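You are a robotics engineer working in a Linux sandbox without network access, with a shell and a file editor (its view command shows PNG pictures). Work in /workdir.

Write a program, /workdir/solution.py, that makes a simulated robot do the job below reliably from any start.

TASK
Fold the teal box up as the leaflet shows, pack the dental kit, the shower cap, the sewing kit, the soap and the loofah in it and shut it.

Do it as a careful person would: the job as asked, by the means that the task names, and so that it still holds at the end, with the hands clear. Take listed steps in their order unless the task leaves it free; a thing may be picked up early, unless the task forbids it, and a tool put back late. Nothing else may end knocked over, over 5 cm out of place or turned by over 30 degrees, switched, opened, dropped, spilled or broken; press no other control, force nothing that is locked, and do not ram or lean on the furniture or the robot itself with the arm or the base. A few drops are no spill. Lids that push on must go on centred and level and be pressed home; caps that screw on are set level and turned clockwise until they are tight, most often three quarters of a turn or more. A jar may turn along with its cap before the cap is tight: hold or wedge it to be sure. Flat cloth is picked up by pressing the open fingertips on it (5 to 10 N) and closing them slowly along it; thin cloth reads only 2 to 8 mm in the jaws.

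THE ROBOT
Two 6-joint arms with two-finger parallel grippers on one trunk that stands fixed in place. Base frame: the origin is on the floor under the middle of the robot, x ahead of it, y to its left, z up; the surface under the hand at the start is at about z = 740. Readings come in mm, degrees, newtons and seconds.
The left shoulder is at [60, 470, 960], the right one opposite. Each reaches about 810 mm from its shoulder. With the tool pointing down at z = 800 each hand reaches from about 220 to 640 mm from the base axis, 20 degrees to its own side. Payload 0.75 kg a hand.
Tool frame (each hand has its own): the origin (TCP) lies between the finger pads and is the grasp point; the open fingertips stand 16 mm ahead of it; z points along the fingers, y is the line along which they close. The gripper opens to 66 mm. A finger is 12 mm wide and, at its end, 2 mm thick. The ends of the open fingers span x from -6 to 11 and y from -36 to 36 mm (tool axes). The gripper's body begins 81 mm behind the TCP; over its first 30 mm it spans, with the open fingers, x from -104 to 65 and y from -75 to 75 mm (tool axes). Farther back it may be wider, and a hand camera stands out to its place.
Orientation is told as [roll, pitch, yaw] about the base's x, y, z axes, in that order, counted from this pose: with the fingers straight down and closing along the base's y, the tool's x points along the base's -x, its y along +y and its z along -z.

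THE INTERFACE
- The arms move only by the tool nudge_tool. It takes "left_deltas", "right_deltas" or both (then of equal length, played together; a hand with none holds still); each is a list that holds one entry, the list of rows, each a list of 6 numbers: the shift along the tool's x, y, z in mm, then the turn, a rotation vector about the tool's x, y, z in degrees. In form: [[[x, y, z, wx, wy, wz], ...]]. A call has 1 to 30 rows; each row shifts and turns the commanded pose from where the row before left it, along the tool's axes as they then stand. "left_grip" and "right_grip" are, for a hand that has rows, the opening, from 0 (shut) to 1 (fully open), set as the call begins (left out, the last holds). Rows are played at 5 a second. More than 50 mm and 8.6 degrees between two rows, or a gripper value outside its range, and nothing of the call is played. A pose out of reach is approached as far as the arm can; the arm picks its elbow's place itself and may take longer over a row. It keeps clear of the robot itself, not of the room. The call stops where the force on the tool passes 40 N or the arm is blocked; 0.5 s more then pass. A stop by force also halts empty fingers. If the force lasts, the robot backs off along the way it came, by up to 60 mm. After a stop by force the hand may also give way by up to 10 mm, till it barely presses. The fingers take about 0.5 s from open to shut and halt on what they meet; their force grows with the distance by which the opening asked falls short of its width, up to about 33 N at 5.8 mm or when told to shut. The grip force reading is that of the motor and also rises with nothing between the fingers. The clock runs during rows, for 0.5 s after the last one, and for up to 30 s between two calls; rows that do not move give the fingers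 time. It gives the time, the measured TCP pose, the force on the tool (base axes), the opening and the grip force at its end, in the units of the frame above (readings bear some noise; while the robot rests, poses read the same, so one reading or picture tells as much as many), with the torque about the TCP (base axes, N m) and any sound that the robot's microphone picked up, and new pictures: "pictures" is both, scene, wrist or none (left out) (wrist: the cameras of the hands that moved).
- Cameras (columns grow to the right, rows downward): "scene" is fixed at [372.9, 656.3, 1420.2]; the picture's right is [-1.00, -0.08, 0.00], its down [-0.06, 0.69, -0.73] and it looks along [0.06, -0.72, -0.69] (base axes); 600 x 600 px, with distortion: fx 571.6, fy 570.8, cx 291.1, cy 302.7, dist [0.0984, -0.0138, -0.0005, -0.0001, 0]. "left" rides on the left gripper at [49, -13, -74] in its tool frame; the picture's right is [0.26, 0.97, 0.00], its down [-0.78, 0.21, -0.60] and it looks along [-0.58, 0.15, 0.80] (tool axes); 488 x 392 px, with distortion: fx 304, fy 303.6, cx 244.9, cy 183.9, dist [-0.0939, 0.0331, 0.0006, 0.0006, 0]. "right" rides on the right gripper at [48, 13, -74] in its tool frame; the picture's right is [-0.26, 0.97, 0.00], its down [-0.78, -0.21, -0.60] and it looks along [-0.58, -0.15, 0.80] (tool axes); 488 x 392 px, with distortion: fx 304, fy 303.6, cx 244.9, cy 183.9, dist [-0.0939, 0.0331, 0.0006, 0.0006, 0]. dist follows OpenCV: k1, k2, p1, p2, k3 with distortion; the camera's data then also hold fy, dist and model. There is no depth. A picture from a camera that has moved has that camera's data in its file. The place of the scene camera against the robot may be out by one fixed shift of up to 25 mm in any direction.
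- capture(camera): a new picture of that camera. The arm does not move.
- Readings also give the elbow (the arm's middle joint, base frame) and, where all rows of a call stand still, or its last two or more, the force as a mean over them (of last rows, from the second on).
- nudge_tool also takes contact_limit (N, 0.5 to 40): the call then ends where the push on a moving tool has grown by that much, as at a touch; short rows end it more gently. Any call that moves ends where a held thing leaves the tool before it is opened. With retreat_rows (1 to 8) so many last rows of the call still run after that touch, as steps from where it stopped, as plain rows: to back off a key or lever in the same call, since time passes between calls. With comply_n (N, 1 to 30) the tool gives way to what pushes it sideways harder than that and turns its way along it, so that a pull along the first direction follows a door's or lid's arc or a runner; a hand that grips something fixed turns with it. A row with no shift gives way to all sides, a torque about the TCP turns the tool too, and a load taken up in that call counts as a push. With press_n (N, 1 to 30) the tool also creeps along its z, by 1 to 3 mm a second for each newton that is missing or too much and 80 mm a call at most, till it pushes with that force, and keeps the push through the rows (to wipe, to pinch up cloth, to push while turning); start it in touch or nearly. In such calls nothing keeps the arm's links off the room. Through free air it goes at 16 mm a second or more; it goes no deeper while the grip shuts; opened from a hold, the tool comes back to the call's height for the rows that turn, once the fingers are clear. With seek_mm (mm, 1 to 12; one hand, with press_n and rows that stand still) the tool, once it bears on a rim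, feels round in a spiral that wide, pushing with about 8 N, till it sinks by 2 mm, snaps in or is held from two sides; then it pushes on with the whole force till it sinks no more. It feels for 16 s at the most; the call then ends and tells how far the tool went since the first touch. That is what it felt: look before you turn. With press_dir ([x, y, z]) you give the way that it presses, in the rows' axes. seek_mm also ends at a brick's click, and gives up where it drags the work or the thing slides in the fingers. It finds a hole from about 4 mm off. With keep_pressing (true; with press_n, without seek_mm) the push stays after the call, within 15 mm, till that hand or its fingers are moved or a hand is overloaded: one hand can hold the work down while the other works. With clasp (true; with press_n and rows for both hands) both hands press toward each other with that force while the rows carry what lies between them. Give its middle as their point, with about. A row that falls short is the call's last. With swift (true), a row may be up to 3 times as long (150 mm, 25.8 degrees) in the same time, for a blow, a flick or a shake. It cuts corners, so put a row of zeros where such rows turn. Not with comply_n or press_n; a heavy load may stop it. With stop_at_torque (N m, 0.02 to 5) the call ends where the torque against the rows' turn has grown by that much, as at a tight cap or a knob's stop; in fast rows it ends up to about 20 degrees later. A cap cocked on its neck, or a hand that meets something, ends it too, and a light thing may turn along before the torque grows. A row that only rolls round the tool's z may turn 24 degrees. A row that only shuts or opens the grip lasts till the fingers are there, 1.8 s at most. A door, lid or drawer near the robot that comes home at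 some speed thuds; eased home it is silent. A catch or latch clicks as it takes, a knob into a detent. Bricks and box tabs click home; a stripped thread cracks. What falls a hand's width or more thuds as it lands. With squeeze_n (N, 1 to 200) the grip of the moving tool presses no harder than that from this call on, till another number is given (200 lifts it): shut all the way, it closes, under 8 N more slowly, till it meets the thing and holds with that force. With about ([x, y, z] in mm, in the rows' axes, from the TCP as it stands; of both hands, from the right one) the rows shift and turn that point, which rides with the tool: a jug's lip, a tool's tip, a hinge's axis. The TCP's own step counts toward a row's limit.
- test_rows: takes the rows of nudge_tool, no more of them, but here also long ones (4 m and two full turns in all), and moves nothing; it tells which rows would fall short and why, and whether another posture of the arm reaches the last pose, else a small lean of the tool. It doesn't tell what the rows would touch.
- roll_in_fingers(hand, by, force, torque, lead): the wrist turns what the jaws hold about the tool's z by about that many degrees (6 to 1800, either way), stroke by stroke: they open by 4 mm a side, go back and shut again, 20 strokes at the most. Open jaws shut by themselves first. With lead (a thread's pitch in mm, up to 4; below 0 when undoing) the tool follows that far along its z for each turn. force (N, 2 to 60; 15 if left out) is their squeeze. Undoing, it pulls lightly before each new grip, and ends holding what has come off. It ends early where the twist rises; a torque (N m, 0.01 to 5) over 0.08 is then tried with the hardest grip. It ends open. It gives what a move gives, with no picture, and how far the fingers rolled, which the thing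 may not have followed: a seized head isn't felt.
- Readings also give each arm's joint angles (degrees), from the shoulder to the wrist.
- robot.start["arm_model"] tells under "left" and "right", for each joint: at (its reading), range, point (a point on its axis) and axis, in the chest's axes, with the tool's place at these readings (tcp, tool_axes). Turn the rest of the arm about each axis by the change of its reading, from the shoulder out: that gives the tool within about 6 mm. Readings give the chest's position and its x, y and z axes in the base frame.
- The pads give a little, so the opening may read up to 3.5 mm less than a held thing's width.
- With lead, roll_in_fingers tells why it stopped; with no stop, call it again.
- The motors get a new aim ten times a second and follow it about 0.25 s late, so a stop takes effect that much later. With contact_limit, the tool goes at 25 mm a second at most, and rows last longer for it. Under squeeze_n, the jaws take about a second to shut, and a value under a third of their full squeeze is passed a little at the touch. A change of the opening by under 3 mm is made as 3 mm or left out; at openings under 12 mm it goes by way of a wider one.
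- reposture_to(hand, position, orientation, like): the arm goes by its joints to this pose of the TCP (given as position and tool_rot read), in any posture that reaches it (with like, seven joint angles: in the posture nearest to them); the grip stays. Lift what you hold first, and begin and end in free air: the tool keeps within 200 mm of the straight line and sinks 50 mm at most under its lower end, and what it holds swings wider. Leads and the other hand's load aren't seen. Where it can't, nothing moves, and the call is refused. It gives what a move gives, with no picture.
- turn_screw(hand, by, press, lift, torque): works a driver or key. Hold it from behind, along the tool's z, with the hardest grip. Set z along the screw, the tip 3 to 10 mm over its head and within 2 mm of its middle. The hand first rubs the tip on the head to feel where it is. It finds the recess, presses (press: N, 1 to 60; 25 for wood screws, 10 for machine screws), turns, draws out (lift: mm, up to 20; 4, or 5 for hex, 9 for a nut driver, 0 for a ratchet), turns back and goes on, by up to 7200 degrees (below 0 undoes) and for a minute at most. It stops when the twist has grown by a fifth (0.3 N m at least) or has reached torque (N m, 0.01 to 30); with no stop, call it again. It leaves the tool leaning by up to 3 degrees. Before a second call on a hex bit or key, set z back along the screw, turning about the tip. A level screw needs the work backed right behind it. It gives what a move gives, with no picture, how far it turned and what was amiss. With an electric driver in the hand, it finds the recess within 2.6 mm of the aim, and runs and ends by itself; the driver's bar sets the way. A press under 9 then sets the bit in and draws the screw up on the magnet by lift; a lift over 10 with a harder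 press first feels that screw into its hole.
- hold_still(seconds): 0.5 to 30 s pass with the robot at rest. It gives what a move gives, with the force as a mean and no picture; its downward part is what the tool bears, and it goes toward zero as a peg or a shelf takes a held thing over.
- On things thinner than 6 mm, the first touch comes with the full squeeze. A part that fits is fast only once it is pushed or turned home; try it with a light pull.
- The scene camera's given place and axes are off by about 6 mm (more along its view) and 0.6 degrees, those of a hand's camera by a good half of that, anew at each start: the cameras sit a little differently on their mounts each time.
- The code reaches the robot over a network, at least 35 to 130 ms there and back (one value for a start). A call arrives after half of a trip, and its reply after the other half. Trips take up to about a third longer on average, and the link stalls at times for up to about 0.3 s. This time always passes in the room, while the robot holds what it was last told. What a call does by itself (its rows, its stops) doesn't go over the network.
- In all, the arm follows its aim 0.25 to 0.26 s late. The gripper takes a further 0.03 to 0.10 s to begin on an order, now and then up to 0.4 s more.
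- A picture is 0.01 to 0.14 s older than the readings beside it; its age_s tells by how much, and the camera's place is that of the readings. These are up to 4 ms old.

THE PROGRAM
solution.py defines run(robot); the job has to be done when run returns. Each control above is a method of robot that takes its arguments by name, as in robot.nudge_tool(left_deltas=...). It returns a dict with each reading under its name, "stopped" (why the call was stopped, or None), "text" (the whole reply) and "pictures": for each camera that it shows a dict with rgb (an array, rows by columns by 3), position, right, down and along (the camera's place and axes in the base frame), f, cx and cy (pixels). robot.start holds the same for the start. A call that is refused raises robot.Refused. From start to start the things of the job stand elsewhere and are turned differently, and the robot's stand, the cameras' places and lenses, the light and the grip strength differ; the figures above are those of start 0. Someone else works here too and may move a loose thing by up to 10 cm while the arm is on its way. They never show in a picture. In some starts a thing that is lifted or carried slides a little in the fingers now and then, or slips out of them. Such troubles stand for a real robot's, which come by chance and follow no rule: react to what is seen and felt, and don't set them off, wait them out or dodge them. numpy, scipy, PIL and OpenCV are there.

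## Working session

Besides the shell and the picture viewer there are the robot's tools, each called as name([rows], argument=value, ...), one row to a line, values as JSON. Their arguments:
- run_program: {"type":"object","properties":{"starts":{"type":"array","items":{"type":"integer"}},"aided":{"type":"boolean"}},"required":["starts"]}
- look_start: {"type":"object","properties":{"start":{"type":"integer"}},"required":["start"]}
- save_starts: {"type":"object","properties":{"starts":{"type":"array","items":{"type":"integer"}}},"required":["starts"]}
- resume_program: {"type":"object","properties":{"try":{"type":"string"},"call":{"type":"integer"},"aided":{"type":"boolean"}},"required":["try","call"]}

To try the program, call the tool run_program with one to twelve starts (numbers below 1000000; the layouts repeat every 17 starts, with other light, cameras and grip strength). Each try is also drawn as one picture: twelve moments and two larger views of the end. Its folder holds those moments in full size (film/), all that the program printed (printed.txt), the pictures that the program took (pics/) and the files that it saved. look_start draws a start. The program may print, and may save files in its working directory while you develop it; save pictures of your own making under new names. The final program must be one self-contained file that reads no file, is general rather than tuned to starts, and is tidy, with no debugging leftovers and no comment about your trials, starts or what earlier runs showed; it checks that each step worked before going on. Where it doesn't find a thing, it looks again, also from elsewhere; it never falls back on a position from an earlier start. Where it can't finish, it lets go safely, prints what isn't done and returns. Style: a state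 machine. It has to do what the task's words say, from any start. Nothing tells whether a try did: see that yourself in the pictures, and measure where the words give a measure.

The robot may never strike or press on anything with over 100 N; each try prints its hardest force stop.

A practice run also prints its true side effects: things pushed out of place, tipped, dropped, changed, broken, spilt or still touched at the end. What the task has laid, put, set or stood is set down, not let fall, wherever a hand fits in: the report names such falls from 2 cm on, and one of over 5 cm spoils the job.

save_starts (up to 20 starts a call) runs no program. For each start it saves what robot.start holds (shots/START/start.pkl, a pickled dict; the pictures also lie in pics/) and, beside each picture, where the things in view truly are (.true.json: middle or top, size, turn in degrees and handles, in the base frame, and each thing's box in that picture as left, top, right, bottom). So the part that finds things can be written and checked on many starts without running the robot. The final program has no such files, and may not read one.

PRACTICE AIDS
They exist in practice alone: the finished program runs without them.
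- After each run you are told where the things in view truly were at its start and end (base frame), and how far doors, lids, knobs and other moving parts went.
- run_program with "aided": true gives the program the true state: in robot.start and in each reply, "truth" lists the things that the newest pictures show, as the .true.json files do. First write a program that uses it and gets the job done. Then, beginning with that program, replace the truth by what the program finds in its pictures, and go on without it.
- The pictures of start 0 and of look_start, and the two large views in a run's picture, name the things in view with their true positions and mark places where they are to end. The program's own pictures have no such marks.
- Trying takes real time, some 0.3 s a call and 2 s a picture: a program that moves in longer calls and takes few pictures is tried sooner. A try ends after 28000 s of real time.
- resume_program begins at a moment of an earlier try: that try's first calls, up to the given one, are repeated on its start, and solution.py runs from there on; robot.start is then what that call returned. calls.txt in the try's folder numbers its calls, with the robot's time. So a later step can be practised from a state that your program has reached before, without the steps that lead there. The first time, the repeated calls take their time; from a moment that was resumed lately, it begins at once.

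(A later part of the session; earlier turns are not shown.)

```bash
cd /workdir && cat src/p4_motion.py src/p5_strokes.py
```

```text
# ------------------------------------------------------------------ moving

MID = (0, 0, TIP)
NO_LOAD = (0, 0, 0, *MID)


class Arm:
    """Turns wanted true tool poses and pushes into commands for soft joints with friction."""
    FRICTION = np.array([.17, .71, .48, .2, .23, .19])
    SAG = np.array([0, -.16, -.07, -.3, -.5, 0])
    STIFFNESS = np.radians([90, 255, 250, 45, 70, 20]) * 1000

    def __init__(self, name, reading):
        self.name = name
        self.offsets = np.zeros(6)
        self.opening = OPEN
        self.read(reading)
        self.restart()
        self.command = self.setpoint(self.aim, self.load)

    def read(self, reading):
        turn = Rotation.from_euler('xyz', reading[self.name + '_tool_rot'], degrees=True).as_matrix()
        self.reported = rigid(reading[self.name + '_position'], turn) @ DOWN
        self.q = ik(self.name, self.reported)
        self.width = reading[self.name + '_gripper_width']

    def restart(self):
        """After a stop the robot goes on from where it is."""
        self.command = self.reported
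        self.aim = self.pose()
        self.bias = np.zeros(3)
        self.way = np.zeros(6)
        self.load = np.array(NO_LOAD, float)
        self.last = self.q.copy()

    def pose(self):
        return fk(self.name, self.q + self.offsets)

    def error(self):
        return self.pose()[:3, 3] - self.aim[:3, 3]

    def trim(self):
        """Makes up for the error that the tool has in free air."""
        self.bias = self.bias - np.clip(self.error(), -6, 6)

    def setpoint(self, M, load):
        """The command that brings the tool to M while it pushes with a load (force, point in the tool frame)."""
        q = ik(self.name, shift(*self.bias) @ M)
        waist, elbow, fore, wrist, tool = links(self.name, q)
        points = np.array([F[:3, 3] for F in (waist, waist, elbow, fore, fore, fore)])
        axes = np.array([F[:3, k] for F, k in ((waist, 2), (waist, 1), (waist, 1), (fore, 2), (fore, 1), (tool, 2))])
        masses = ((points[0] + points[2]) / 2, .8, 2), ((points[2] + points[3]) / 2, .7, 3), (points[3] + M[:3, :3] @ [-6, 0, 80], .8, 6)
        weight = sum(kg * np.cross(at - points, [0, 0, -9.81e-3]) * (np.arange(6) < n)[:, None] for at, kg, n in masses)
        give = np.cross(axes, apply(M, load[3:]) - points) @ load[:3] / self.STIFFNESS
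        q -= self.offsets
        moved = abs(q - self.last) > .06
        self.way = np.where(moved, np.sign(q - self.last), self.way)
        self.last = np.where(moved, q, self.last)
        return fk(self.name, q + give + self.SAG * (weight * axes).sum(1) + self.FRICTION * self.way)

    def commands(self, path, load):
        """Commands along a path, over which the load changes evenly to the given one."""
        begin = self.load
        self.load = begin if load is None else np.array(load, float)
        out = [self.command]
        for i, M in enumerate(path):
            out += line(out[-1], self.setpoint(M, begin + (self.load - begin) * (i + 1) / len(path)), 49, 8.5)
        self.aim = path[-1]
        return out[1:]


def route(hand, A, B, room, wanted=22):
    """Rows from A to B that keep room(poses) at the wanted mm, or at what the ends have; None if there are none."""
    rng = np.random.default_rng(0)
    t = np.linspace(0, 1, 25)[:, None]
    lifts = np.array([0, 40, 90, 150, 220])[:, None] * np.linspace(0, 1, 7)
    up, down = ik(hand, shift(z=lifts) @ A), ik(hand, shift(z=lifts[:, ::-1]) @ B)
    swerves = np.r_[np.zeros((1, 6)), rng.normal(size=(40, 6)) * [16, 12, 12, 20, 15, 30] * rng.uniform(.3, 1.3, (40, 1))]
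    tries = np.array([np.r_[u[:-1], u[-1] + t * (d[0] - u[-1]) + np.sin(np.pi * t) * s, d[1:]] for u, d in zip(up, down) for s in swerves])
    poses = fk(hand, tries)
    turn = np.degrees(np.arccos(np.clip((np.einsum('...ij,...ij', poses[:, 1:, :3, :3], poses[:, :-1, :3, :3]) - 1) / 2, -1, 1)))
    rows = np.cumsum(np.c_[np.zeros(len(tries)), np.maximum(norm(np.diff(poses[..., :3, 3], axis=1)) / 42, turn / 7.6) + 1e-6], 1)
    first, last = room(np.array([A, B]))
    need = np.minimum(wanted, np.minimum(first + 3 * rows, last + 3 * (rows[:, -1:] - rows)) - 2)
    for batch in np.split(np.argsort(rows[:, -1]), [2, 12, 50]):
        for k in batch[(room(poses[batch]) >= need[batch]).all(1)][:1]:
            at = np.linspace(0, rows[k, -1], int(rows[k, -1]) + 2)[1:]
            return list(fk(hand, np.column_stack([np.interp(at, rows[k], q) for q in tries[k].T])))


class Hands:
    """Both arms, with the cameras."""

    def __init__(self, robot):
        self.robot = robot
        self.arm = {h: Arm(h, robot.start) for h in HANDS}
        self.cargo = {h: np.zeros((0, 4)) for h in HANDS}
        self.clicks = 0
        self.take(robot.start)
        self.mount = {v.camera: v.mount for v in self.views if v.camera in HANDS}

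    def take(self, reply):
        self.clicks += reply['text'].count('click')
        if 'left_position' in reply:
            self.readings = reply
            for arm in self.arm.values():
                arm.read(reply)
        self.views = [View(c, p, self.arm.get(c)) for c, p in (reply.get('pictures') or {}).items()]
        return reply

    def capture(self, *cameras):
        views = []
        for camera in cameras:
            self.take(self.robot.capture(camera=camera))
            views += self.views
        return views

    def settle(self, hand):
        """Makes the robot's command known: a move by the joints ends with it at the measured pose."""
        r = self.readings
        try:
            self.take(self.robot.reposture_to(hand=hand, position=list(np.add(r[hand + '_position'], [0, 0, 10])),
                                              orientation=r[hand + '_tool_rot'], like=r[hand + '_joint angles']))
        except self.robot.Refused:
            return False
        self.arm[hand].restart()
        return True

    def move(self, paths, loads={}, grips={}, **options):
        """Plays a path for each given hand; raises Blocked where the robot stops."""
        commands = {h: self.arm[h].commands(path, loads.get(h)) for h, path in paths.items()}
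        n = max(map(len, commands.values()))
        for i in range(0, n, 30):
            args = {k: v for k, v in options.items() if v is not None}
            for h, c in commands.items():
                arm = self.arm[h]
                c = [arm.command] + (c + c[-1:] * (n - len(c)))[i:i + 30]
                args[h + '_deltas'] = [[untwist(inv(A) @ B).tolist() for A, B in zip(c, c[1:])]]
                arm.command = c[-1]
                if grips.get(h) is not None:
                    args[h + '_grip'] = grips[h] / OPEN
                    arm.opening = grips[h]
            reply = self.take(self.robot.nudge_tool(**args))
            if reply['stopped'] or 'out of reach' in reply['text']:
                for h in paths:
                    if reply['stopped'] or h + ' hand out of reach' in reply['text']:
                        self.arm[h].restart()
                raise Blocked(reply['stopped'] or 'out of reach')
        return reply

    def go(self, hand, *goals, mm=25., deg=6., least=1, load=None, grip=None, **options):
        """Takes one hand through some poses in straight lines."""
        path = [self.arm[hand].aim]
        for goal in goals:
            path += line(path[-1], goal, mm, deg, least)
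        return self.move({hand: path[1:]}, {hand: load}, {hand: grip}, **options)

    def stay(self, hand, rows, **options):
        return self.go(hand, self.arm[hand].aim, least=rows, **options)

    def room(self, hand, poses, blocks, other=None, opening=OPEN):
        """How far (mm) a hand at these poses keeps from its limits, the blocks and the other arm."""
        balls = arm_balls(hand, poses, np.r_[hand_balls(opening), self.cargo[hand]])
        room = np.minimum(reach(hand, poses) + 8, gap(balls, blocks + [TABLE_TOP]))
        if other is not None:
            room = np.minimum(room, apart(arm_balls(hand, poses), arm_balls(OTHER[hand], other)) - 6)
        return room

    def rest(self, hand, blocks):
        """A pose on the hand's own side, out of the other's way."""
        x, y, z, spin = grid((270, 330, 400), (260, 340, 420, 500), (930, 1000), range(0, 360, 30)).T
        poses = shift(x, y * np.sign(SHOULDER[hand][1]), z) @ rot('z', spin) @ DOWN
        return poses[np.argmax(np.minimum(self.room(hand, poses, blocks), 40) + y / 30 - self.effort(hand, poses) / 4)]

    def travel(self, goals, blocks, grips={}):
        """Takes one hand or both through free air to their goals, by way of their rests if need be."""
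        if self.cross(goals, blocks, grips):
            return
        for h in goals:
            self.cross({h: self.rest(h, blocks)}, blocks, {})
        if not self.cross(goals, blocks, grips):
            raise Failed('no free way for the ' + ' and '.join(goals) + ' hand')

    def cross(self, goals, blocks, grips):
        """Moves the hands together if they can, else in turn; tells whether there was a way."""
        now = {h: self.arm[h].aim for h in HANDS}
        opening = {h: max(self.arm[h].opening, grips.get(h, 0)) for h in HANDS}

        def way(h, other):
            return route(h, now[h], goals[h], lambda poses: self.room(h, poses, blocks, other, opening[h]))

        def plans():
            if len(goals) == 2:
                paths = {h: way(h, None) for h in HANDS}
                if all(paths.values()):
                    n = max(map(len, paths.values()))
                    balls = [arm_balls(h, np.array(p + p[-1:] * (n - len(p)))) for h, p in paths.items()]
                    room = apart(*balls)
                    if room.min() >= min(35, room[0] - 1, room[-1] - 1):
                        yield [paths]
                for h, g in OTHER.items():
                    yield [{h: way(h, now[g])}, {g: way(g, goals[h])}]
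            else:
                yield [{h: way(h, now[OTHER[h]]) for h in goals}]

        for plan in plans():
            if all(all(paths.values()) for paths in plan):
                for h in goals:
                    self.arm[h].bias = np.zeros(3)
                for paths in plan:
                    self.move({h: p + p[-1:] for h, p in paths.items()}, dict.fromkeys(paths, NO_LOAD), grips)
                return True
        return False

    def outlooks(self, hand, target, distances):
        """Tool poses from which the hand's camera looks down at a point."""
        heading, lean, spin, distance = grid(range(0, 360, 45), (8, 25, 42), range(0, 360, 30), distances).T
        M = rot('z', heading) @ rot('y', lean) @ rot('z', spin) @ DOWN
        camera = M @ self.mount[hand]
        M[:, :3, 3] = target - camera[:, :3, 3] - distance[:, None] * camera[:, :3, 2]
        return M[camera[:, 2, 2] < -.55]

    def effort(self, hand, poses):
        """About how many rows it takes to get to these poses."""
        arm = self.arm[hand]
        return (abs(ik(hand, poses) - ik(hand, arm.aim)) / [5, 5, 6, 9, 8, 8]).max(-1)
# ------------------------------------------------------------------ the folds
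# A stroke is given in the frame of a crease: u across it and out, v along it, w up.

OUTER, INNER = (0, OPEN / 2, TIP), (0, -OPEN / 2 - 1, TIP)
ACROSS = rigid((0, 0, 0), [[0, 1, 0], [1, 0, 0], [0, 0, -1]])
ROLL = 16

# The hand goes through the poses while its point pushes with the force; then it does what the duty names.
Move = namedtuple('Move', 'poses force point grip mm rows duty')


def move(*poses, force=(0, 0, 0), point=OUTER, grip=None, mm=6, rows=1, duty=None):
    return Move(poses, np.array(force, float), np.array(point, float), grip, mm, rows, duty)


def pad(u, v, w, lean=0, roll=0, yaw=0, point=OUTER):
    """The tool pose that has this point of a finger at u, v, w, with the jaws across the crease."""
    return shift(u, v, w) @ rot('z', yaw) @ rot('x', roll) @ rot('y', lean) @ ACROSS @ shift(*-np.array(point, float))


def at_rest(angle):
    """The angle to which a crease springs back from this one."""
    return .585 * angle - 4.5


def corner(s):
    """The corner of the fingertip that has got under the card."""
    return 6 * s, OPEN / 2, TIP - 12 * sind(ROLL)


def on_edge(u, w, lean, s):
    return pad(u, 12.5 * s, w, lean, -ROLL * s, 10 * s, corner(s))


def on_face(r, angle, s, lean=7):
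    lean, roll = np.interp(angle, (105, 165), (lean, max(25, lean + 8))), np.interp(angle, (105, 165), (ROLL, 10))
    return pad(r * cosd(angle) + 1.5 * sind(angle), 6 * s, 1.5 + r * sind(angle) - 1.5 * cosd(angle), lean, -roll * s)


def get_under(length, s, push, lean=7):
    """One corner of a fingertip lifts the card's edge by friction, and the other walks in under it."""
    first, u, w = (-6 * s, OPEN / 2, TIP), length - push / 4, 12 * sind(ROLL)

    def at(u, w, roll, yaw=-10):
        return pad(u, 0, w, lean, roll * s, yaw * s, first)

    return [move(at(length + 12, 45, 3), grip=OPEN),
            move(at(length + 8, 12, 3), mm=9, duty='aim'),
            move(at(length + 7, 0, 3), mm=4),
            move(force=(0, 0, -7), point=first, rows=2, duty='feel'),
            move(at(u, 0, 3), force=(-push, 0, -7), point=first, mm=2, duty='edge'),
            move(at(u, w / 2, -ROLL / 2), force=(-push, 0, -3), point=first, duty='stay low'),
            move(at(u, w, -ROLL), force=(-push, 0, -3), point=first, duty='stay low'),
            move(at(u, w, -ROLL, 0), on_edge(u, w + 1, lean, s), force=(-push, 0, 0), point=corner(s), mm=25, duty='rise')]


def lift(length, start, s, push, lean):
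    """Raises a panel by its edge from where it rests to 55 degrees."""
    def at(angle, out=0):
        return on_edge((length - 2) * cosd(angle) + 1.5 * sind(angle) + out, length * sind(angle), lean + min(8, angle / 1.5), s)

    first = np.degrees(5 / length)
    if start < first:
        moves = get_under(length, s, push, lean)
    else:
        below = max(min(start, 55) - 2 * first, first / 2)
        moves = [move(shift(z=55) @ at(below, 12), grip=OPEN), move(at(below, 12), mm=12)]
    angles = [a for a in (2 * first, 3.2 * first, 25, 35, 45, 55) if a > min(start, 54)]
    return moves + [move(*map(at, angles), force=(-.8 * push, 0, 0), point=corner(s), mm=length / 13)]


def bend(length, r, start, top, press, s, lean):
    """Folds a short panel over to the top angle, so that it springs back to about upright."""
    moves = lift(length, start, s, 10, lean)
    for angles, force in (((78,), (-5, 0, -1)), ((95, 115), (-6, 0, -3)), ((130, 145), (-4, 0, -6)), ((160, 176), (-1, 0, -press))):
        if angles[0] < top:
            moves.append(move(*[on_face(r, min(a, top), s, lean) for a in angles], force=force))
    last = moves[-1]
    back = [on_face(r, a, s, lean) for a in (150, 125, 100, 80, 60) if at_rest(top) - 30 < a < top]
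    return moves + [move(force=last.force, rows=10, duty='gauge'), move(*back, mm=10), move(shift(z=60) @ back[-1], mm=25)]


def twist_ear(start, turn, tilt):
    """Pinches an ear by its upper edge and twists it far round; u, v, w are those of its upright hinge."""
    def at(angle, w=38):
        return rot('z', angle * turn) @ pad(0, 40 * turn, w, roll=tilt * turn, point=MID)

    start = np.clip(start + 15, -20, 80)
    return [move(at(start, 85), grip=60 if start < 60 else 36),
            move(at(start, 62), mm=9, duty='aim'),
            move(at(start), mm=9),
            move(grip=0, rows=3, duty='pinched'),
            move(*map(at, np.linspace(start, 168, 12)[1:]), mm=25),
            move(rows=8, duty='pinched'),
            move(*map(at, np.linspace(168, 90, 6)[1:]), mm=25),
            move(grip=30, rows=2),
            move(at(90, 95), mm=25)]


def raise_front(bent, s):
    """Breaks the crease at the top of the front wall, then raises the wall."""
    def at(u, w, lean):
        return pad(u, 6 * s, w, lean, -8 * s)

    if bent:
        moves = [move(at(80, 75, 10), grip=OPEN), move(at(80, 30, 10), at(66, 12, 20), mm=10)]
    else:
        moves = get_under(107.7, s, 7) + [
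            move(on_edge(105, 12, 10, s), on_edge(102, 24, 15, s), on_edge(96, 36, 15, s), force=(-5, 0, 0), point=corner(s), mm=5),
            move(on_edge(84, 40, 8, s), on_edge(74, 38, 5, s), force=(-7, 0, -2), point=corner(s), mm=5),
            move(at(55, 38, 0), at(34, 36, 0), force=(-6, 0, -2), mm=5),
            move(at(64, 30, 10), at(64, 12, 20), mm=8)]
    return moves + [move(at(58, 4, 22), force=(-5, 0, -1), mm=5),
                    move(at(54, 8, 22), at(52, 15, 22), force=(-7, 0, 3), mm=5),
                    move(at(46, 25, 20), at(36, 33, 15), force=(-6, 0, 2), mm=5),
                    move(at(20, 38, 8), at(6, 40, 5), force=(-6, 0, 0), mm=5),
                    move(at(30, 40, 0), at(55, 45, 0), mm=14),
                    move(at(60, 120, 0), mm=25)]


def roll_over(front, rolled, roll):
    """Rolls the inner wall over the ears, pinches it against the front wall and leans its tabs into the slots."""
    def on(front, turn, out=0):
        a = front + turn
        u, w = 51.1 * cosd(front) + 46 * cosd(a) + 1.5 * sind(a), 1.5 + 51.1 * sind(front) + 46 * sind(a) - 1.5 * cosd(a)
        return pad(u + out, 0, w, roll=roll, point=INNER)

    def astride(u, w, lean=0):
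        return pad(u, 0, w, lean, roll, point=MID)

    if rolled:
        moves = [move(astride(-16, 85), grip=OPEN), move(astride(-16, 24), mm=10), move(grip=44, rows=2)]
    else:
        moves = [move(shift(z=45) @ on(front - 15, 60, 5), grip=OPEN),
                 move(on(front - 15, 60, 5), mm=12),
                 move(on(45, 60), on(62, 70), force=(-1.5, 0, -1), point=INNER),
                 move(on(74, 80), force=(-1, 0, -2), point=INNER),
                 move(on(78, 92), on(82, 105), force=(0, 0, -4), point=INNER),
                 move(astride(-16, 48), grip=44, force=(0, 0, -4), point=MID, mm=4, rows=3),
                 move(astride(-16, 24), force=(0, 0, -4), point=MID, mm=4)]
    return moves + [move(astride(-12, 6), force=(1, 0, -4), point=MID, mm=4),
                    move(astride(-8, 6), grip=28, force=(0, 0, -2), point=MID, rows=4),
                    move(astride(-3.4, 6), grip=12, rows=4),
                    move(grip=0, rows=3),
                    move(astride(-3.4, 6, 6), rows=4),
                    move(astride(-3.4, 6, -10), rows=8),
                    move(rows=2, duty='gripped'),
                    move(grip=30, rows=2),
                    move(astride(-3.4, 20), astride(-3.4, 80), mm=20)]


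def press_home(v, roll):
    """Presses the top of the front wall down until its tabs click."""
    def at(w):
        return pad(-4.5, v, w + 2 * abs(sind(roll)), 0, roll, 90, MID)

    return ([move(at(85), grip=0), move(at(65), mm=10), move(at(55), mm=4)] +
            [move(force=(0, 0, -n), point=MID, rows=4) for n in (12, 22)] + [move(at(65), mm=5), move(at(110), mm=25)])


def raise_back(start, s):
    """Lifts the whole lid by the flap's edge until the back wall stands against its ears."""
    moves = lift(257, start, s, 5, 7)
    return moves + [move(*[on_face(240, a, s) for a in (65, 75, 85, 95)], force=(-1, 0, 0), mm=18),
                    move(rows=5, force=(-1, 0, 0)),
                    move(*[on_face(240, a, s) for a in (85, 75, 65, 55, 45, 38)], mm=30),
                    move(shift(12, 0, 70) @ on_face(240, 38, s), mm=25)]


def shut_lid(back, lid, roll):
    """Draws the lid over by its far corner, squeezes the flap in behind the front wall and presses the lid home."""
    def on(back, lid, inset, lean=0, opening=OPEN):
        a = back + lid
        u = 51.1 * cosd(back) + (163.1 - inset) * cosd(a) + 1.5 * sind(a)
        w = 1.5 + 51.1 * sind(back) + (163.1 - inset) * sind(a) - 1.5 * cosd(a)
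        return pad(u, 0, w, lean, roll, point=(0, opening / 2 + 1, TIP))

    def hook(back, lid):
        return shift(z=-22) @ on(back, lid, 0) if back + lid < 90 else on(back, lid, 24)

    swing = [(b, l) for b, l in ((55, 3), (65, 7), (75, 10), (85, 12), (90, 22), (90, 34), (90, 46), (90, 58)) if b + l > back + lid]
    start = shift(10) @ hook(back, lid)
    return [move(shift(z=80) @ start, grip=OPEN),
            move(start, mm=15),
            move(*[hook(*k) for k in swing], force=(-1, 0, -.5), mm=16),
            move(on(90, 60, 50, 12), force=(0, 0, -1.5)),
            move(on(90, 64, 50, 0, 58), grip=58, force=(-3, 0, -1.5), rows=4),
            move(on(90, 66, 50, -7, 48), grip=48, force=(-5, 0, -1.5), rows=4),
            move(on(90, 72, 50, -13, 48), on(90, 79, 50, -20, 48), force=(-5, 0, -2), mm=4),
            move(on(90, 82, 48, 0), grip=OPEN, force=(0, 0, -2), duty='release'),
            move(on(90, 90, 44, 0), force=(0, 0, -4), mm=4),
            move(force=(0, 0, -14), rows=5),
            move(shift(z=8) @ on(90, 90, 44), mm=4),
            move(shift(z=90) @ on(90, 90, 44), mm=25)]
```

```bash
cd /workdir && cat src/p6_plan.py src/p7_pack.py
```

```text
# ------------------------------------------------------------------ planning

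SIDES = ['right', 'left']
EARS = [f'{side}_{end}_ear' for end in ('front', 'back') for side in SIDES]
LID_PARTS = ['right_wing', 'left_wing', 'flap']
STAGES = [SIDES, EARS, ['front'], ['inner'], ['tabs'], ['back'], LID_PARTS]
WALL_TOP = 54.1
ENOUGH, AMPLE = 12, 20

Stroke = namedtuple('Stroke', 'frame moves flip cost')
Plan = namedtuple('Plan', 'score margin hand stroke hold')


def poses_of(stroke):
    return stroke.frame @ np.array([M for m in stroke.moves for M in m.poses]) @ rot('z', stroke.flip)


def pressing(spots, tilts):
    """Poses in which the shut fingers stand on these spots, with the spot and the tilt of each."""
    turns = np.r_[grid([0], [0], range(0, 360, 90)), grid(range(0, 360, 45), tilts, range(0, 360, 90))]
    heading, tilt, spin = np.tile(turns, (len(spots), 1)).T
    spots = np.repeat(spots, len(turns), 0)
    return shift(*spots.T) @ shift(z=5 * sind(tilt)) @ rot('z', heading) @ rot('y', tilt) @ rot('z', spin) @ shift(z=TIP) @ DOWN, spots, tilt


def slippery(poses):
    """Whether fingers that stand in these poses touch with their smooth flank instead of their pads."""
    return poses[..., 2, 0] < -.4


def places_of(rows):
    """The frames of footprints at rows of x, y and yaw."""
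    return shift(rows[..., 0], rows[..., 1], TABLE) @ rot('z', rows[..., 2])


def wall_grips(state):
    """Poses that pinch a standing wall of the box, in the frame of its base, each with a cost."""
    walls = [(side, 0, state[BOX.index(side)]) for side in SIDES if state[BOX.index(side)] > 65]
    if state[BOX.index('top')] > 80:
        walls.append(('front', -3.4, 90))
    level = BOX.state(unplaced(state), tilt=0)
    return [(BOX.crease(level, wall) @ rot('y', 90 - angle) @ pad(u, v, 30, roll=roll, point=MID) @ rot('z', flip),
             abs(v) / 25 + abs(roll) / 10 + 5 * (wall == 'front'))
            for wall, u, angle in walls for v, roll, flip in grid((-45, 0, 45), range(-45, 46, 15), (0, 180))]


class Step:
    """One fold of the box in this state: the strokes that make it, and where the other hand may hold the box down.

    All is given in the frame of the box's footprint.
    """

    def __init__(self, name, state):
        self.name = name
        self.before = BOX.state(unplaced(state), tilt=state[BOX.index('back')] * (name in LID_PARTS))
        self.strokes, self.spots, self.press, self.tilts = [], None, 0, (20, 35, 50)
        self.swept, self.failures = [], []
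        kind = ('side' if name in SIDES else 'ear' if name in EARS else 'lid_part' if name in LID_PARTS else name)
        self.after = BOX.state(self.before, **getattr(self, 'design_' + kind)())
        self.states = [self.before, *self.swept, self.after]
        self.keys = np.array([P[np.linspace(0, len(P) - 1, 14).round().astype(int)] for P in map(poses_of, self.strokes)])
        self.cost = np.array([[s.cost] for s in self.strokes], float)
        self.pair = 99 + 0 * self.cost
        if self.press:
            self.choose_holds()

    def angle(self, part):
        return self.before[BOX.index(part)]

    def achieved(self, state):
        """Whether the box in this state shows the fold."""
        def angle(*parts):
            return sum(state[BOX.index(part)] for part in parts)

        if self.name in ('inner', 'tabs'):
            return angle('front') > 78 and angle('top', 'inner') > 160
        if self.name == 'shut':
            return angle('back', 'lid') > 174 and angle('flap') > 80
        least = {'front': 25, 'back': 33, 'flap': 45}.get(self.name, 80)
        return angle(self.name) > least and (self.name != 'front' or angle('top') > 30)

    def add(self, frame, moves, cost=0):
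        self.strokes += [Stroke(frame, moves, flip, cost) for flip in (0, 180)]

    def sweep(self, part, passed, failed):
        self.swept += [BOX.state(self.before, **{part: a}) for a in passed]
        self.failures += [BOX.state(self.before, **{part: a}) for a in failed]

    def design_side(self):
        crease = BOX.crease(self.before, self.name)
        for v, s, lean in itertools.product((-58, 0, 58), (1, -1), (7, 22)):
            self.add(crease @ shift(y=v - 6 * s), bend(51.5, 42, self.angle(self.name), 166, 15, s, lean), abs(v) / 30 + lean / 5)
        self.spots, self.press = grid(range(-60, 61, 30), (-110, -60, -30, 0, 30, 60, 110), [3]), 22
        self.sweep(self.name, (45, 125, 165), range(0, 80, 12))
        return {self.name: 88, self.name + '_front_ear': -25, self.name + '_back_ear': -25}

    def design_ear(self):
        x, y = BOX.hinges[BOX.names.index(self.name)][:2, 3]
        turn = np.sign(x * y)
        for tilt in (0, 12):
            self.add(shift(x, y) @ rot('z', 0 if x > 0 else 180), twist_ear(self.angle(self.name), turn, tilt), tilt / 6)
        self.spots, self.press = grid((-75, -35, 0, 35, 75), (-178, -155, -115, -55, -20, 20, 55, 115, 160, 200), [3]), 15
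        self.sweep(self.name, (30, 160), range(-40, 60, 15))
        return {self.name: 90}

    def design_front(self):
        for v, s in itertools.product((-20, 0, 20), (1, -1)):
            self.add(BOX.crease(self.before, 'front') @ shift(y=v - 6 * s), raise_front(self.angle('top') > 30, s), abs(v) / 15)
        self.spots, self.press = grid(range(-60, 61, 20), (0, 20, 40, 55), [3]), 20
        self.swept = [BOX.state(self.before, front=85, top=48, inner=8)]
        self.failures = [BOX.state(self.before, front=f, top=t, inner=5) for f in (0, 20, 45) for t in (0, 25, 50) if f + t < 90]
        return dict(front=42, top=48, inner=8)

    def design_inner(self):
        rolled = self.angle('top') + self.angle('inner') > 135
        for v, roll in itertools.product((-20, 0, 20), (-10, 0, 10)):
            moves = roll_over(np.clip(self.angle('front'), 30, 55), rolled, roll)
            self.add(BOX.crease(self.before, 'front') @ shift(y=v), moves, abs(v) / 10 + abs(roll) / 4)
        self.spots, self.press = grid(range(-60, 61, 20), (20, 40, 55, 110, 170), [3]), 15
        self.swept = [BOX.state(self.before, front=85, top=80, inner=15)]
        self.failures = [BOX.state(self.before, front=f, top=t, inner=i) for f in (40, 60, 80) for t, i in ((48, 8), (50, 50), (70, 70))]
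        return dict(front=90, top=82, inner=97)

    def design_tabs(self):
        for v, roll in itertools.product((-20, 0, 20), (-20, 0, 20)):
            self.add(BOX.crease(self.before, 'front') @ shift(y=v), press_home(v, roll), abs(v) / 10 + abs(roll) / 4)
        self.failures = [BOX.state(self.before, front=f, top=50, inner=55) for f in (45, 60, 80)]
        return dict(front=90, top=90, inner=90)

    def design_back(self):
        for v, s in itertools.product((-50, 0, 50), (1, -1)):
            self.add(BOX.crease(self.before, 'back') @ shift(y=v), raise_back(self.angle('back'), s), abs(v) / 30)
        self.spots, self.press = grid(range(-60, 61, 20), (-40, -20, 0, 20), [3]), 17
        self.sweep('back', (70, 97), range(0, 40, 8))
        return dict(back=47)

    def design_lid_part(self):
        self.before[BOX.index('lid')] = 0
        top, offsets = (105, (-45, 0, 45)) if self.name == 'flap' else (172, (-20, 0, 20))
        for v, s, lean in itertools.product(offsets, (1, -1), (7, 22)):
            self.add(BOX.crease(self.before, self.name) @ shift(y=v), bend(43.3, 32, self.angle(self.name), top, 9, s, lean), abs(v) / 30 + lean / 5)
        self.spots, self.press = grid(range(-60, 61, 30), (110, 160, 190, 220, 250, 275), [3]), 20
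        self.sweep(self.name, (45, 90, top), range(0, int(at_rest(top)) - 10, 12))
        return {self.name: at_rest(top)}

    def design_shut(self):
        for v, roll in itertools.product((-45, 0, 45), (-20, -10, 0, 10, 20)):
            moves = shut_lid(self.angle('back'), self.angle('lid'), roll)
            self.add(BOX.crease(self.before, 'back') @ shift(y=v), moves, abs(v) / 30 + abs(roll) / 5)
        self.spots, self.press, self.tilts = grid(range(-90, 91, 30), [-84], [WALL_TOP]), 15, (35, 50)
        self.swept = [BOX.state(self.before, back=90, lid=a) for a in (0, 30, 50, 64)]
        self.failures = [BOX.state(self.before, back=b, lid=a) for b in (47, 70, 88) for a in range(0, 85, 10)]
        return dict(back=90, lid=90, flap=90, right_wing=92, left_wing=92)

    def choose_holds(self):
        """Keeps the poses of the holding hand that are clear of the card and of the working hand."""
        holds, spots, tilt = pressing(self.spots, self.tilts)
        balls = hand_balls(0)
        card = [block for s in self.states[:-1] for block in BOX.blocks(s)]
        clear = gap(placed(balls[balls[:, 2] < 0], holds), card + [(shift(z=-500), TABLE_TOP[1])]) >= 3
        holds, spots, tilt = holds[clear], spots[clear], tilt[clear]
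        hull, radii = placed(HULL, holds)
        pair = np.array([np.min([apart(placed(HULL, M), (hull, radii)) for M in keys[::2]], 0) for keys in self.keys])
        offside = np.array([abs(apply(inv(s.frame), spots)[:, 1]) for s in self.strokes]) * (self.name not in EARS + ['shut'])
        pair[offside > 90] = -99
        used = pair.max(0) >= ENOUGH
        self.holds, self.spots, self.pair = holds[used], spots[used], pair[:, used]
        self.cost = self.cost + (tilt / 7 + offside / 8 + 10 * slippery(holds))[:, used]


class Room:
    """The table with what stands on it; tells where the box may lie and how the hands can work on it."""

    def __init__(self, corners):
        self.table = cv2.convexHull(np.float32(corners[:, :2]).copy())[:, 0].astype(float)
        self.leaflet, self.board = [], []

    def inside(self, points):
        """How far points lie within the part of the table that is known."""
        along = np.roll(self.table, -1, 0) - self.table
        inward = along[:, ::-1] * [-1, 1] / norm(along)[:, None]
        return (points[..., :2] @ inward.T - (self.table * inward).sum(1)).min(-1)

    def fits(self, state, places):
        """The room (mm) around the box in this state when its footprint is at these places."""
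        rim = BOX.rim_points(BOX.frames(unplaced(state)))[::7]
        raised = rim[rim[:, 2] > 12]
        room = gap((apply(places, rim), 0), self.leaflet + self.board + [COLUMN])
        if len(raised):
            room = np.minimum(room, gap((apply(places, raised), 0), [DECK]))
        middle = (0, 200 if state[4] > 20 else 0, 0)
        return np.minimum(room, self.inside(apply(places, [middle])[..., 0, :]) - 30)

    def free(self, hand, poses, opening=OPEN, board=True):
        """The room left to a hand at work, which keeps off the board too unless it works there."""
        room = reach(hand, poses)
        near = room > 0
        balls = arm_balls(hand, poses[near], hand_balls(opening))
        room[near] = np.minimum(room[near], gap(balls, self.leaflet + self.board * board) + 4)
        return room

    def plan(self, step, place, least=ENOUGH, thorough=True):
        """The best way to do a step with the box at this place, if there is one."""
        keys, plans = place @ step.keys, []
        tips = apply(keys, [MID])[..., 0, :]
        footed = np.where(tips[..., 2] < TABLE + 12, self.inside(tips) + ENOUGH, 99).min(1)
        for hand, other in OTHER.items():
            margin = np.minimum(np.minimum(self.free(hand, keys).min(1) * unbroken(hand, keys), footed)[:, None], step.pair)
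            if step.press:
                margin[:, (margin.max(0) < least) | (self.inside(apply(place, step.spots)) < 10)] = -99
                used = margin.max(0) >= least
                margin[:, used] = np.minimum(margin[:, used], self.free(other, place @ step.holds[used], 0))
            score = np.where(margin < least, -np.inf, np.minimum(margin, 28) - step.cost)
            for k in np.argsort(-score, axis=None)[:30 if thorough else 1]:
                i, j = np.unravel_index(k, score.shape)
                if score[i, j] == -np.inf:
                    break
                hold, m = step.holds[j] if step.press else None, min(margin[i, j], 28)
                if step.press and thorough:
                    m = min(m, apart(arm_balls(hand, keys[i]), arm_balls(other, place @ hold)).min())
                if m >= least:
                    plans.append(Plan(m - step.cost[i, j], m, hand, step.strokes[i], hold))
        return max(plans, key=lambda p: p.score, default=None)

    def prospects(self, steps, state, turning):
        """Places for the box, the best first: the first step can be done there, and as many of the others as may be."""
        here = state[[0, 1, 3]]
        rows = grid(range(180, 600, 16), range(-300, 420, 16), here[2] + np.arange(-120, 121, 10) * turning)
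        rows = np.unique(rows[np.max([norm(rows[:, :2] - at[:2]) for at in SHOULDER.values()], 0) < 950], axis=0)
        clear = np.full(len(rows), 30.)
        for s in steps[0].states[::-1]:
            ok = clear >= ENOUGH
            clear[ok] = np.minimum(clear[ok], self.fits(s, places_of(rows[ok])))
        score = np.where(clear >= ENOUGH, clear / 3 - norm((rows - here) * [1, 1, 2]) / 25, -np.inf)
        ranked = []
        fitting = np.flatnonzero(clear >= ENOUGH)
        for k in np.random.default_rng(0).permutation(fitting)[:1500]:
            plan = self.plan(steps[0], places_of(rows[k]), AMPLE - 4, False)
            if plan:
                ranked.append((score[k] + 2 * plan.score, k))
            if len(ranked) == 120:
                break
        rated = []
        for value, k in sorted(ranked, reverse=True)[:60]:
            place = places_of(rows[k])
            if not self.plan(steps[0], place, AMPLE - 4):
                continue
            for step in steps[1:]:
                plan = self.suits(step, place, AMPLE - 4, False)
                if not plan:
                    break
                value += 6 + plan.score / 3
            rated.append((value, k))
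        return [rows[k] for _, k in sorted(rated, reverse=True)]

    def suits(self, step, place, least=ENOUGH, thorough=True):
        """Like plan, where the box also has room for the step."""
        if min(self.fits(s, place[None])[0] for s in step.states) >= least - 8:
            return self.plan(step, place, least, thorough)

    def ways(self, state, goal):
        """Rows of x, y and yaw along which the box can slide to a goal: straight, or by one corner."""
        here = state[[0, 1, 3]]
        rng = np.random.default_rng(0)
        least = min(6, self.fits(state, places_of(here[None]))[0] - 2)
        detours = rng.normal(size=(150, 3)) * [45, 45, .35 * (goal[2] - here[2])] * np.linspace(0, 1.5, 150)[:, None]
        for via in (here + goal) / 2 + detours:
            way = np.concatenate([np.linspace(a, b, int(norm((b - a) * [1, 1, 4]) / 15) + 2)[1:] for a, b in ((here, via), (via, goal))])
            if self.fits(state, places_of(way)).min() >= least:
                yield np.r_[[here], way]

    def best_hand(self, paths, costs, opening, board=True):
        """The hand and the number of the path that it can follow best, if there is any."""
        margins = np.array([self.free(hand, paths, opening, board).min(1) * unbroken(hand, paths) for hand in HANDS])
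        score = np.where(margins >= ENOUGH, np.minimum(margins, 28) - costs, -np.inf)
        h, k = np.unravel_index(score.argmax(), score.shape)
        return (HANDS[h], k) if score[h, k] > -np.inf else None

    def carry(self, state, goal, tilt):
        """A hand and its path that pinch a wall and bring the box to the goal, tilted so far about its back crease."""
        grips, costs = map(np.array, zip(*wall_grips(state)))
        sliding = BOX.state(state, tilt=max(tilt, state[4]))
        tilts = np.linspace(state[4], tilt, int(abs(tilt - state[4]) / 4) + 1)
        for way in itertools.islice(self.ways(sliding, goal), 6):
            rows = [(way[0], t) for t in tilts if tilt > state[4]] + [(row, sliding[4]) for row in way]
            rows += [(way[-1], t) for t in tilts if tilt < state[4]]
            bases = np.array([places_of(row) @ BOX.frames(BOX.state(unplaced(state), tilt=t))[0] for row, t in rows])
            paths = bases @ grips[:, None]
            best = self.best_hand(paths[:, np.linspace(0, len(rows) - 1, 12).astype(int)], costs, 36)
            if best:
                return best[0], paths[best[1]]

    def slide(self, spots, way, blocks, gripping):
        """A hand and its path that set the shut fingers on one of the spots, clear of the blocks, and take them along a way."""
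        poses, spots, tilt = pressing(spots, (15, 30, 42, 52))
        clear = np.min([gap(placed(hand_balls(0), shift(z=z) @ poses), blocks) for z in (0, 15, 30)], 0)
        usable = (clear > 3) & (gap(placed(hand_balls(0)[1:7], poses), [TABLE_TOP]) > 0) & ~(slippery(poses) & gripping)
        cost = tilt / 6 + norm(spots - spots.mean(0)) / 25 - np.minimum(clear, 18)
        paths = shift(*way.T) @ poses[usable, None]
        best = usable.any() and self.best_hand(paths[:, ::max(1, len(way) // 4)], cost[usable], 0, False)
        return (best[0], paths[best[1]]) if best else None

    def shove(self, board, heading, distance, blocks):
        """A hand and its path that push the board by its edge, in line with its middle."""
        slant = abs(np.array([cosd(heading - board[3]), sind(heading - board[3])]))
        k = np.argmax(slant / BOARD.size[:2])
        if slant[k] < cosd(29):
            return None
        way = np.array([cosd(heading), sind(heading), 0])
        spot = board[:3] - way * (BOARD.size[k] / 2 + 16) / slant[k]
        return self.slide(spot[None], np.linspace(0, distance + 11 / slant[k], 9)[:, None] * way, blocks + BOARD.blocks(board), False)
# ------------------------------------------------------------------ packing

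LONG_SLOTS = np.array([(0., 58)])
SHORT_SLOTS = grid((-42, 42), (17, -38))
PICK_PLAY, PUT_PLAY = 18, 7
FLOOR = (np.array([0, 2., 0]), np.array([99., 79, 0]))

Item = namedtuple('Item', 'shape state')
Transfer = namedtuple('Transfer', 'hand grip width goal')


def item_grips(shape):
    """Poses that take an item by two of its sides, in its own frame, with the width between the jaws and a cost."""
    options = [(axis, roll, flip) for axis in (0, 1) if shape.size[axis] < OPEN - 8 for roll in range(-48, 49, 12) for flip in (0, 180)]
    axis, roll, flip = np.array(options).T
    height = np.maximum(shape.size[2] / 2, 3 + 8 * cosd(roll) + 6 * abs(sind(roll)))
    poses = rot('z', 90 * axis) @ shift(z=height) @ rot('x', roll) @ ACROSS @ shift(z=8 - TIP) @ rot('z', flip)
    return poses, shape.size[axis], abs(roll) / 8 + np.maximum(shape.size[axis] - 48, 0) / 4


def outline_points(shape):
    return shape.rim[shape.rim[:, 2] == 0][::2] + [0, 0, shape.size[2] / 2]


def in_box(item, box):
    """Whether an item lies on the floor of the box."""
    points = apply(inv(stand(box)) @ stand(item.state), outline_points(item.shape))
    return (abs(points - FLOOR[0])[:, :2] < FLOOR[1][:2] + 4).all()


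def straddles(room, hand, poses, opening, blocks):
    """The room (mm) for a hand that comes straight down to these poses among the blocks."""
    margin = room.free(hand, poses, opening, False)
    for z in (0, 20, 45):
        ok = margin >= ENOUGH
        raised = shift(z=z) @ poses[ok]
        margin[ok] = np.minimum(margin[ok], np.minimum(reach(hand, raised), 11 + 2 * gap(placed(hand_balls(opening), raised), blocks)))
    return margin


def berths(item, box, packed):
    """Free places for an item on the floor of the box, each with a cost."""
    slots = LONG_SLOTS if item.shape.size[0] > 100 else SHORT_SLOTS
    offsets = grid(range(-12, 13, 4), range(-12, 13, 6), range(0, 360, 90))
    if len(slots) == 1:
        offsets = grid((-10, 0, 10), (*range(-120, -100, 5), -8, -4, 0, 4), (0, 180))
    x, y, yaw = np.concatenate([offsets + [*slot, 0] for slot in slots]).T
    places = stand(box) @ shift(x, y, 3) @ rot('z', yaw)
    points = apply(places, outline_points(item.shape))
    walls = (FLOOR[1][:2] - abs(apply(inv(stand(box)), points) - FLOOR[0])[..., :2]).min((1, 2))
    clear = np.minimum(walls, gap((points, 0), packed))
    cost = np.tile(norm(offsets[:, :2]), len(slots)) / 2 + 8 * (yaw % 180 > 0) - np.minimum(clear, 8) - y / 40
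    return places[clear >= 4], cost[clear >= 4]


def ratings(room, shape, blocks, places, play):
    """How well each hand, with each grip, gets at an item at each of the places."""
    grips, widths, costs = item_grips(shape)
    margins = np.array([[straddles(room, hand, places @ grip, min(OPEN, width + play), blocks) for grip, width in zip(grips, widths)]
                        for hand in HANDS])
    return np.where(margins >= ENOUGH, np.minimum(margins, 20) - costs[:, None] / 2, -np.inf)


def transfer(room, item, blocks, goals, costs, stopovers):
    """The best way to take an item to one of the goals or, failing that, to a stopover from which it can be done."""
    pick = ratings(room, item.shape, blocks, stand(item.state)[None], PICK_PLAY)
    put = ratings(room, item.shape, blocks, goals, PUT_PLAY) - costs
    score = pick + put
    if not np.isfinite(score).any():
        goals, there = stopovers, ratings(room, item.shape, blocks, stopovers, PICK_PLAY)
        onward = (there + put.max(-1, keepdims=True, initial=-np.inf)).max((0, 1))
        score = pick + there + onward - norm(goals[:, :2, 3] - item.state[:2]) / 60
    if np.isfinite(score).any():
        h, k, n = np.unravel_index(score.argmax(), score.shape)
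        grips, widths, _ = item_grips(item.shape)
        return Transfer(HANDS[h], grips[k], widths[k], goals[n])
```

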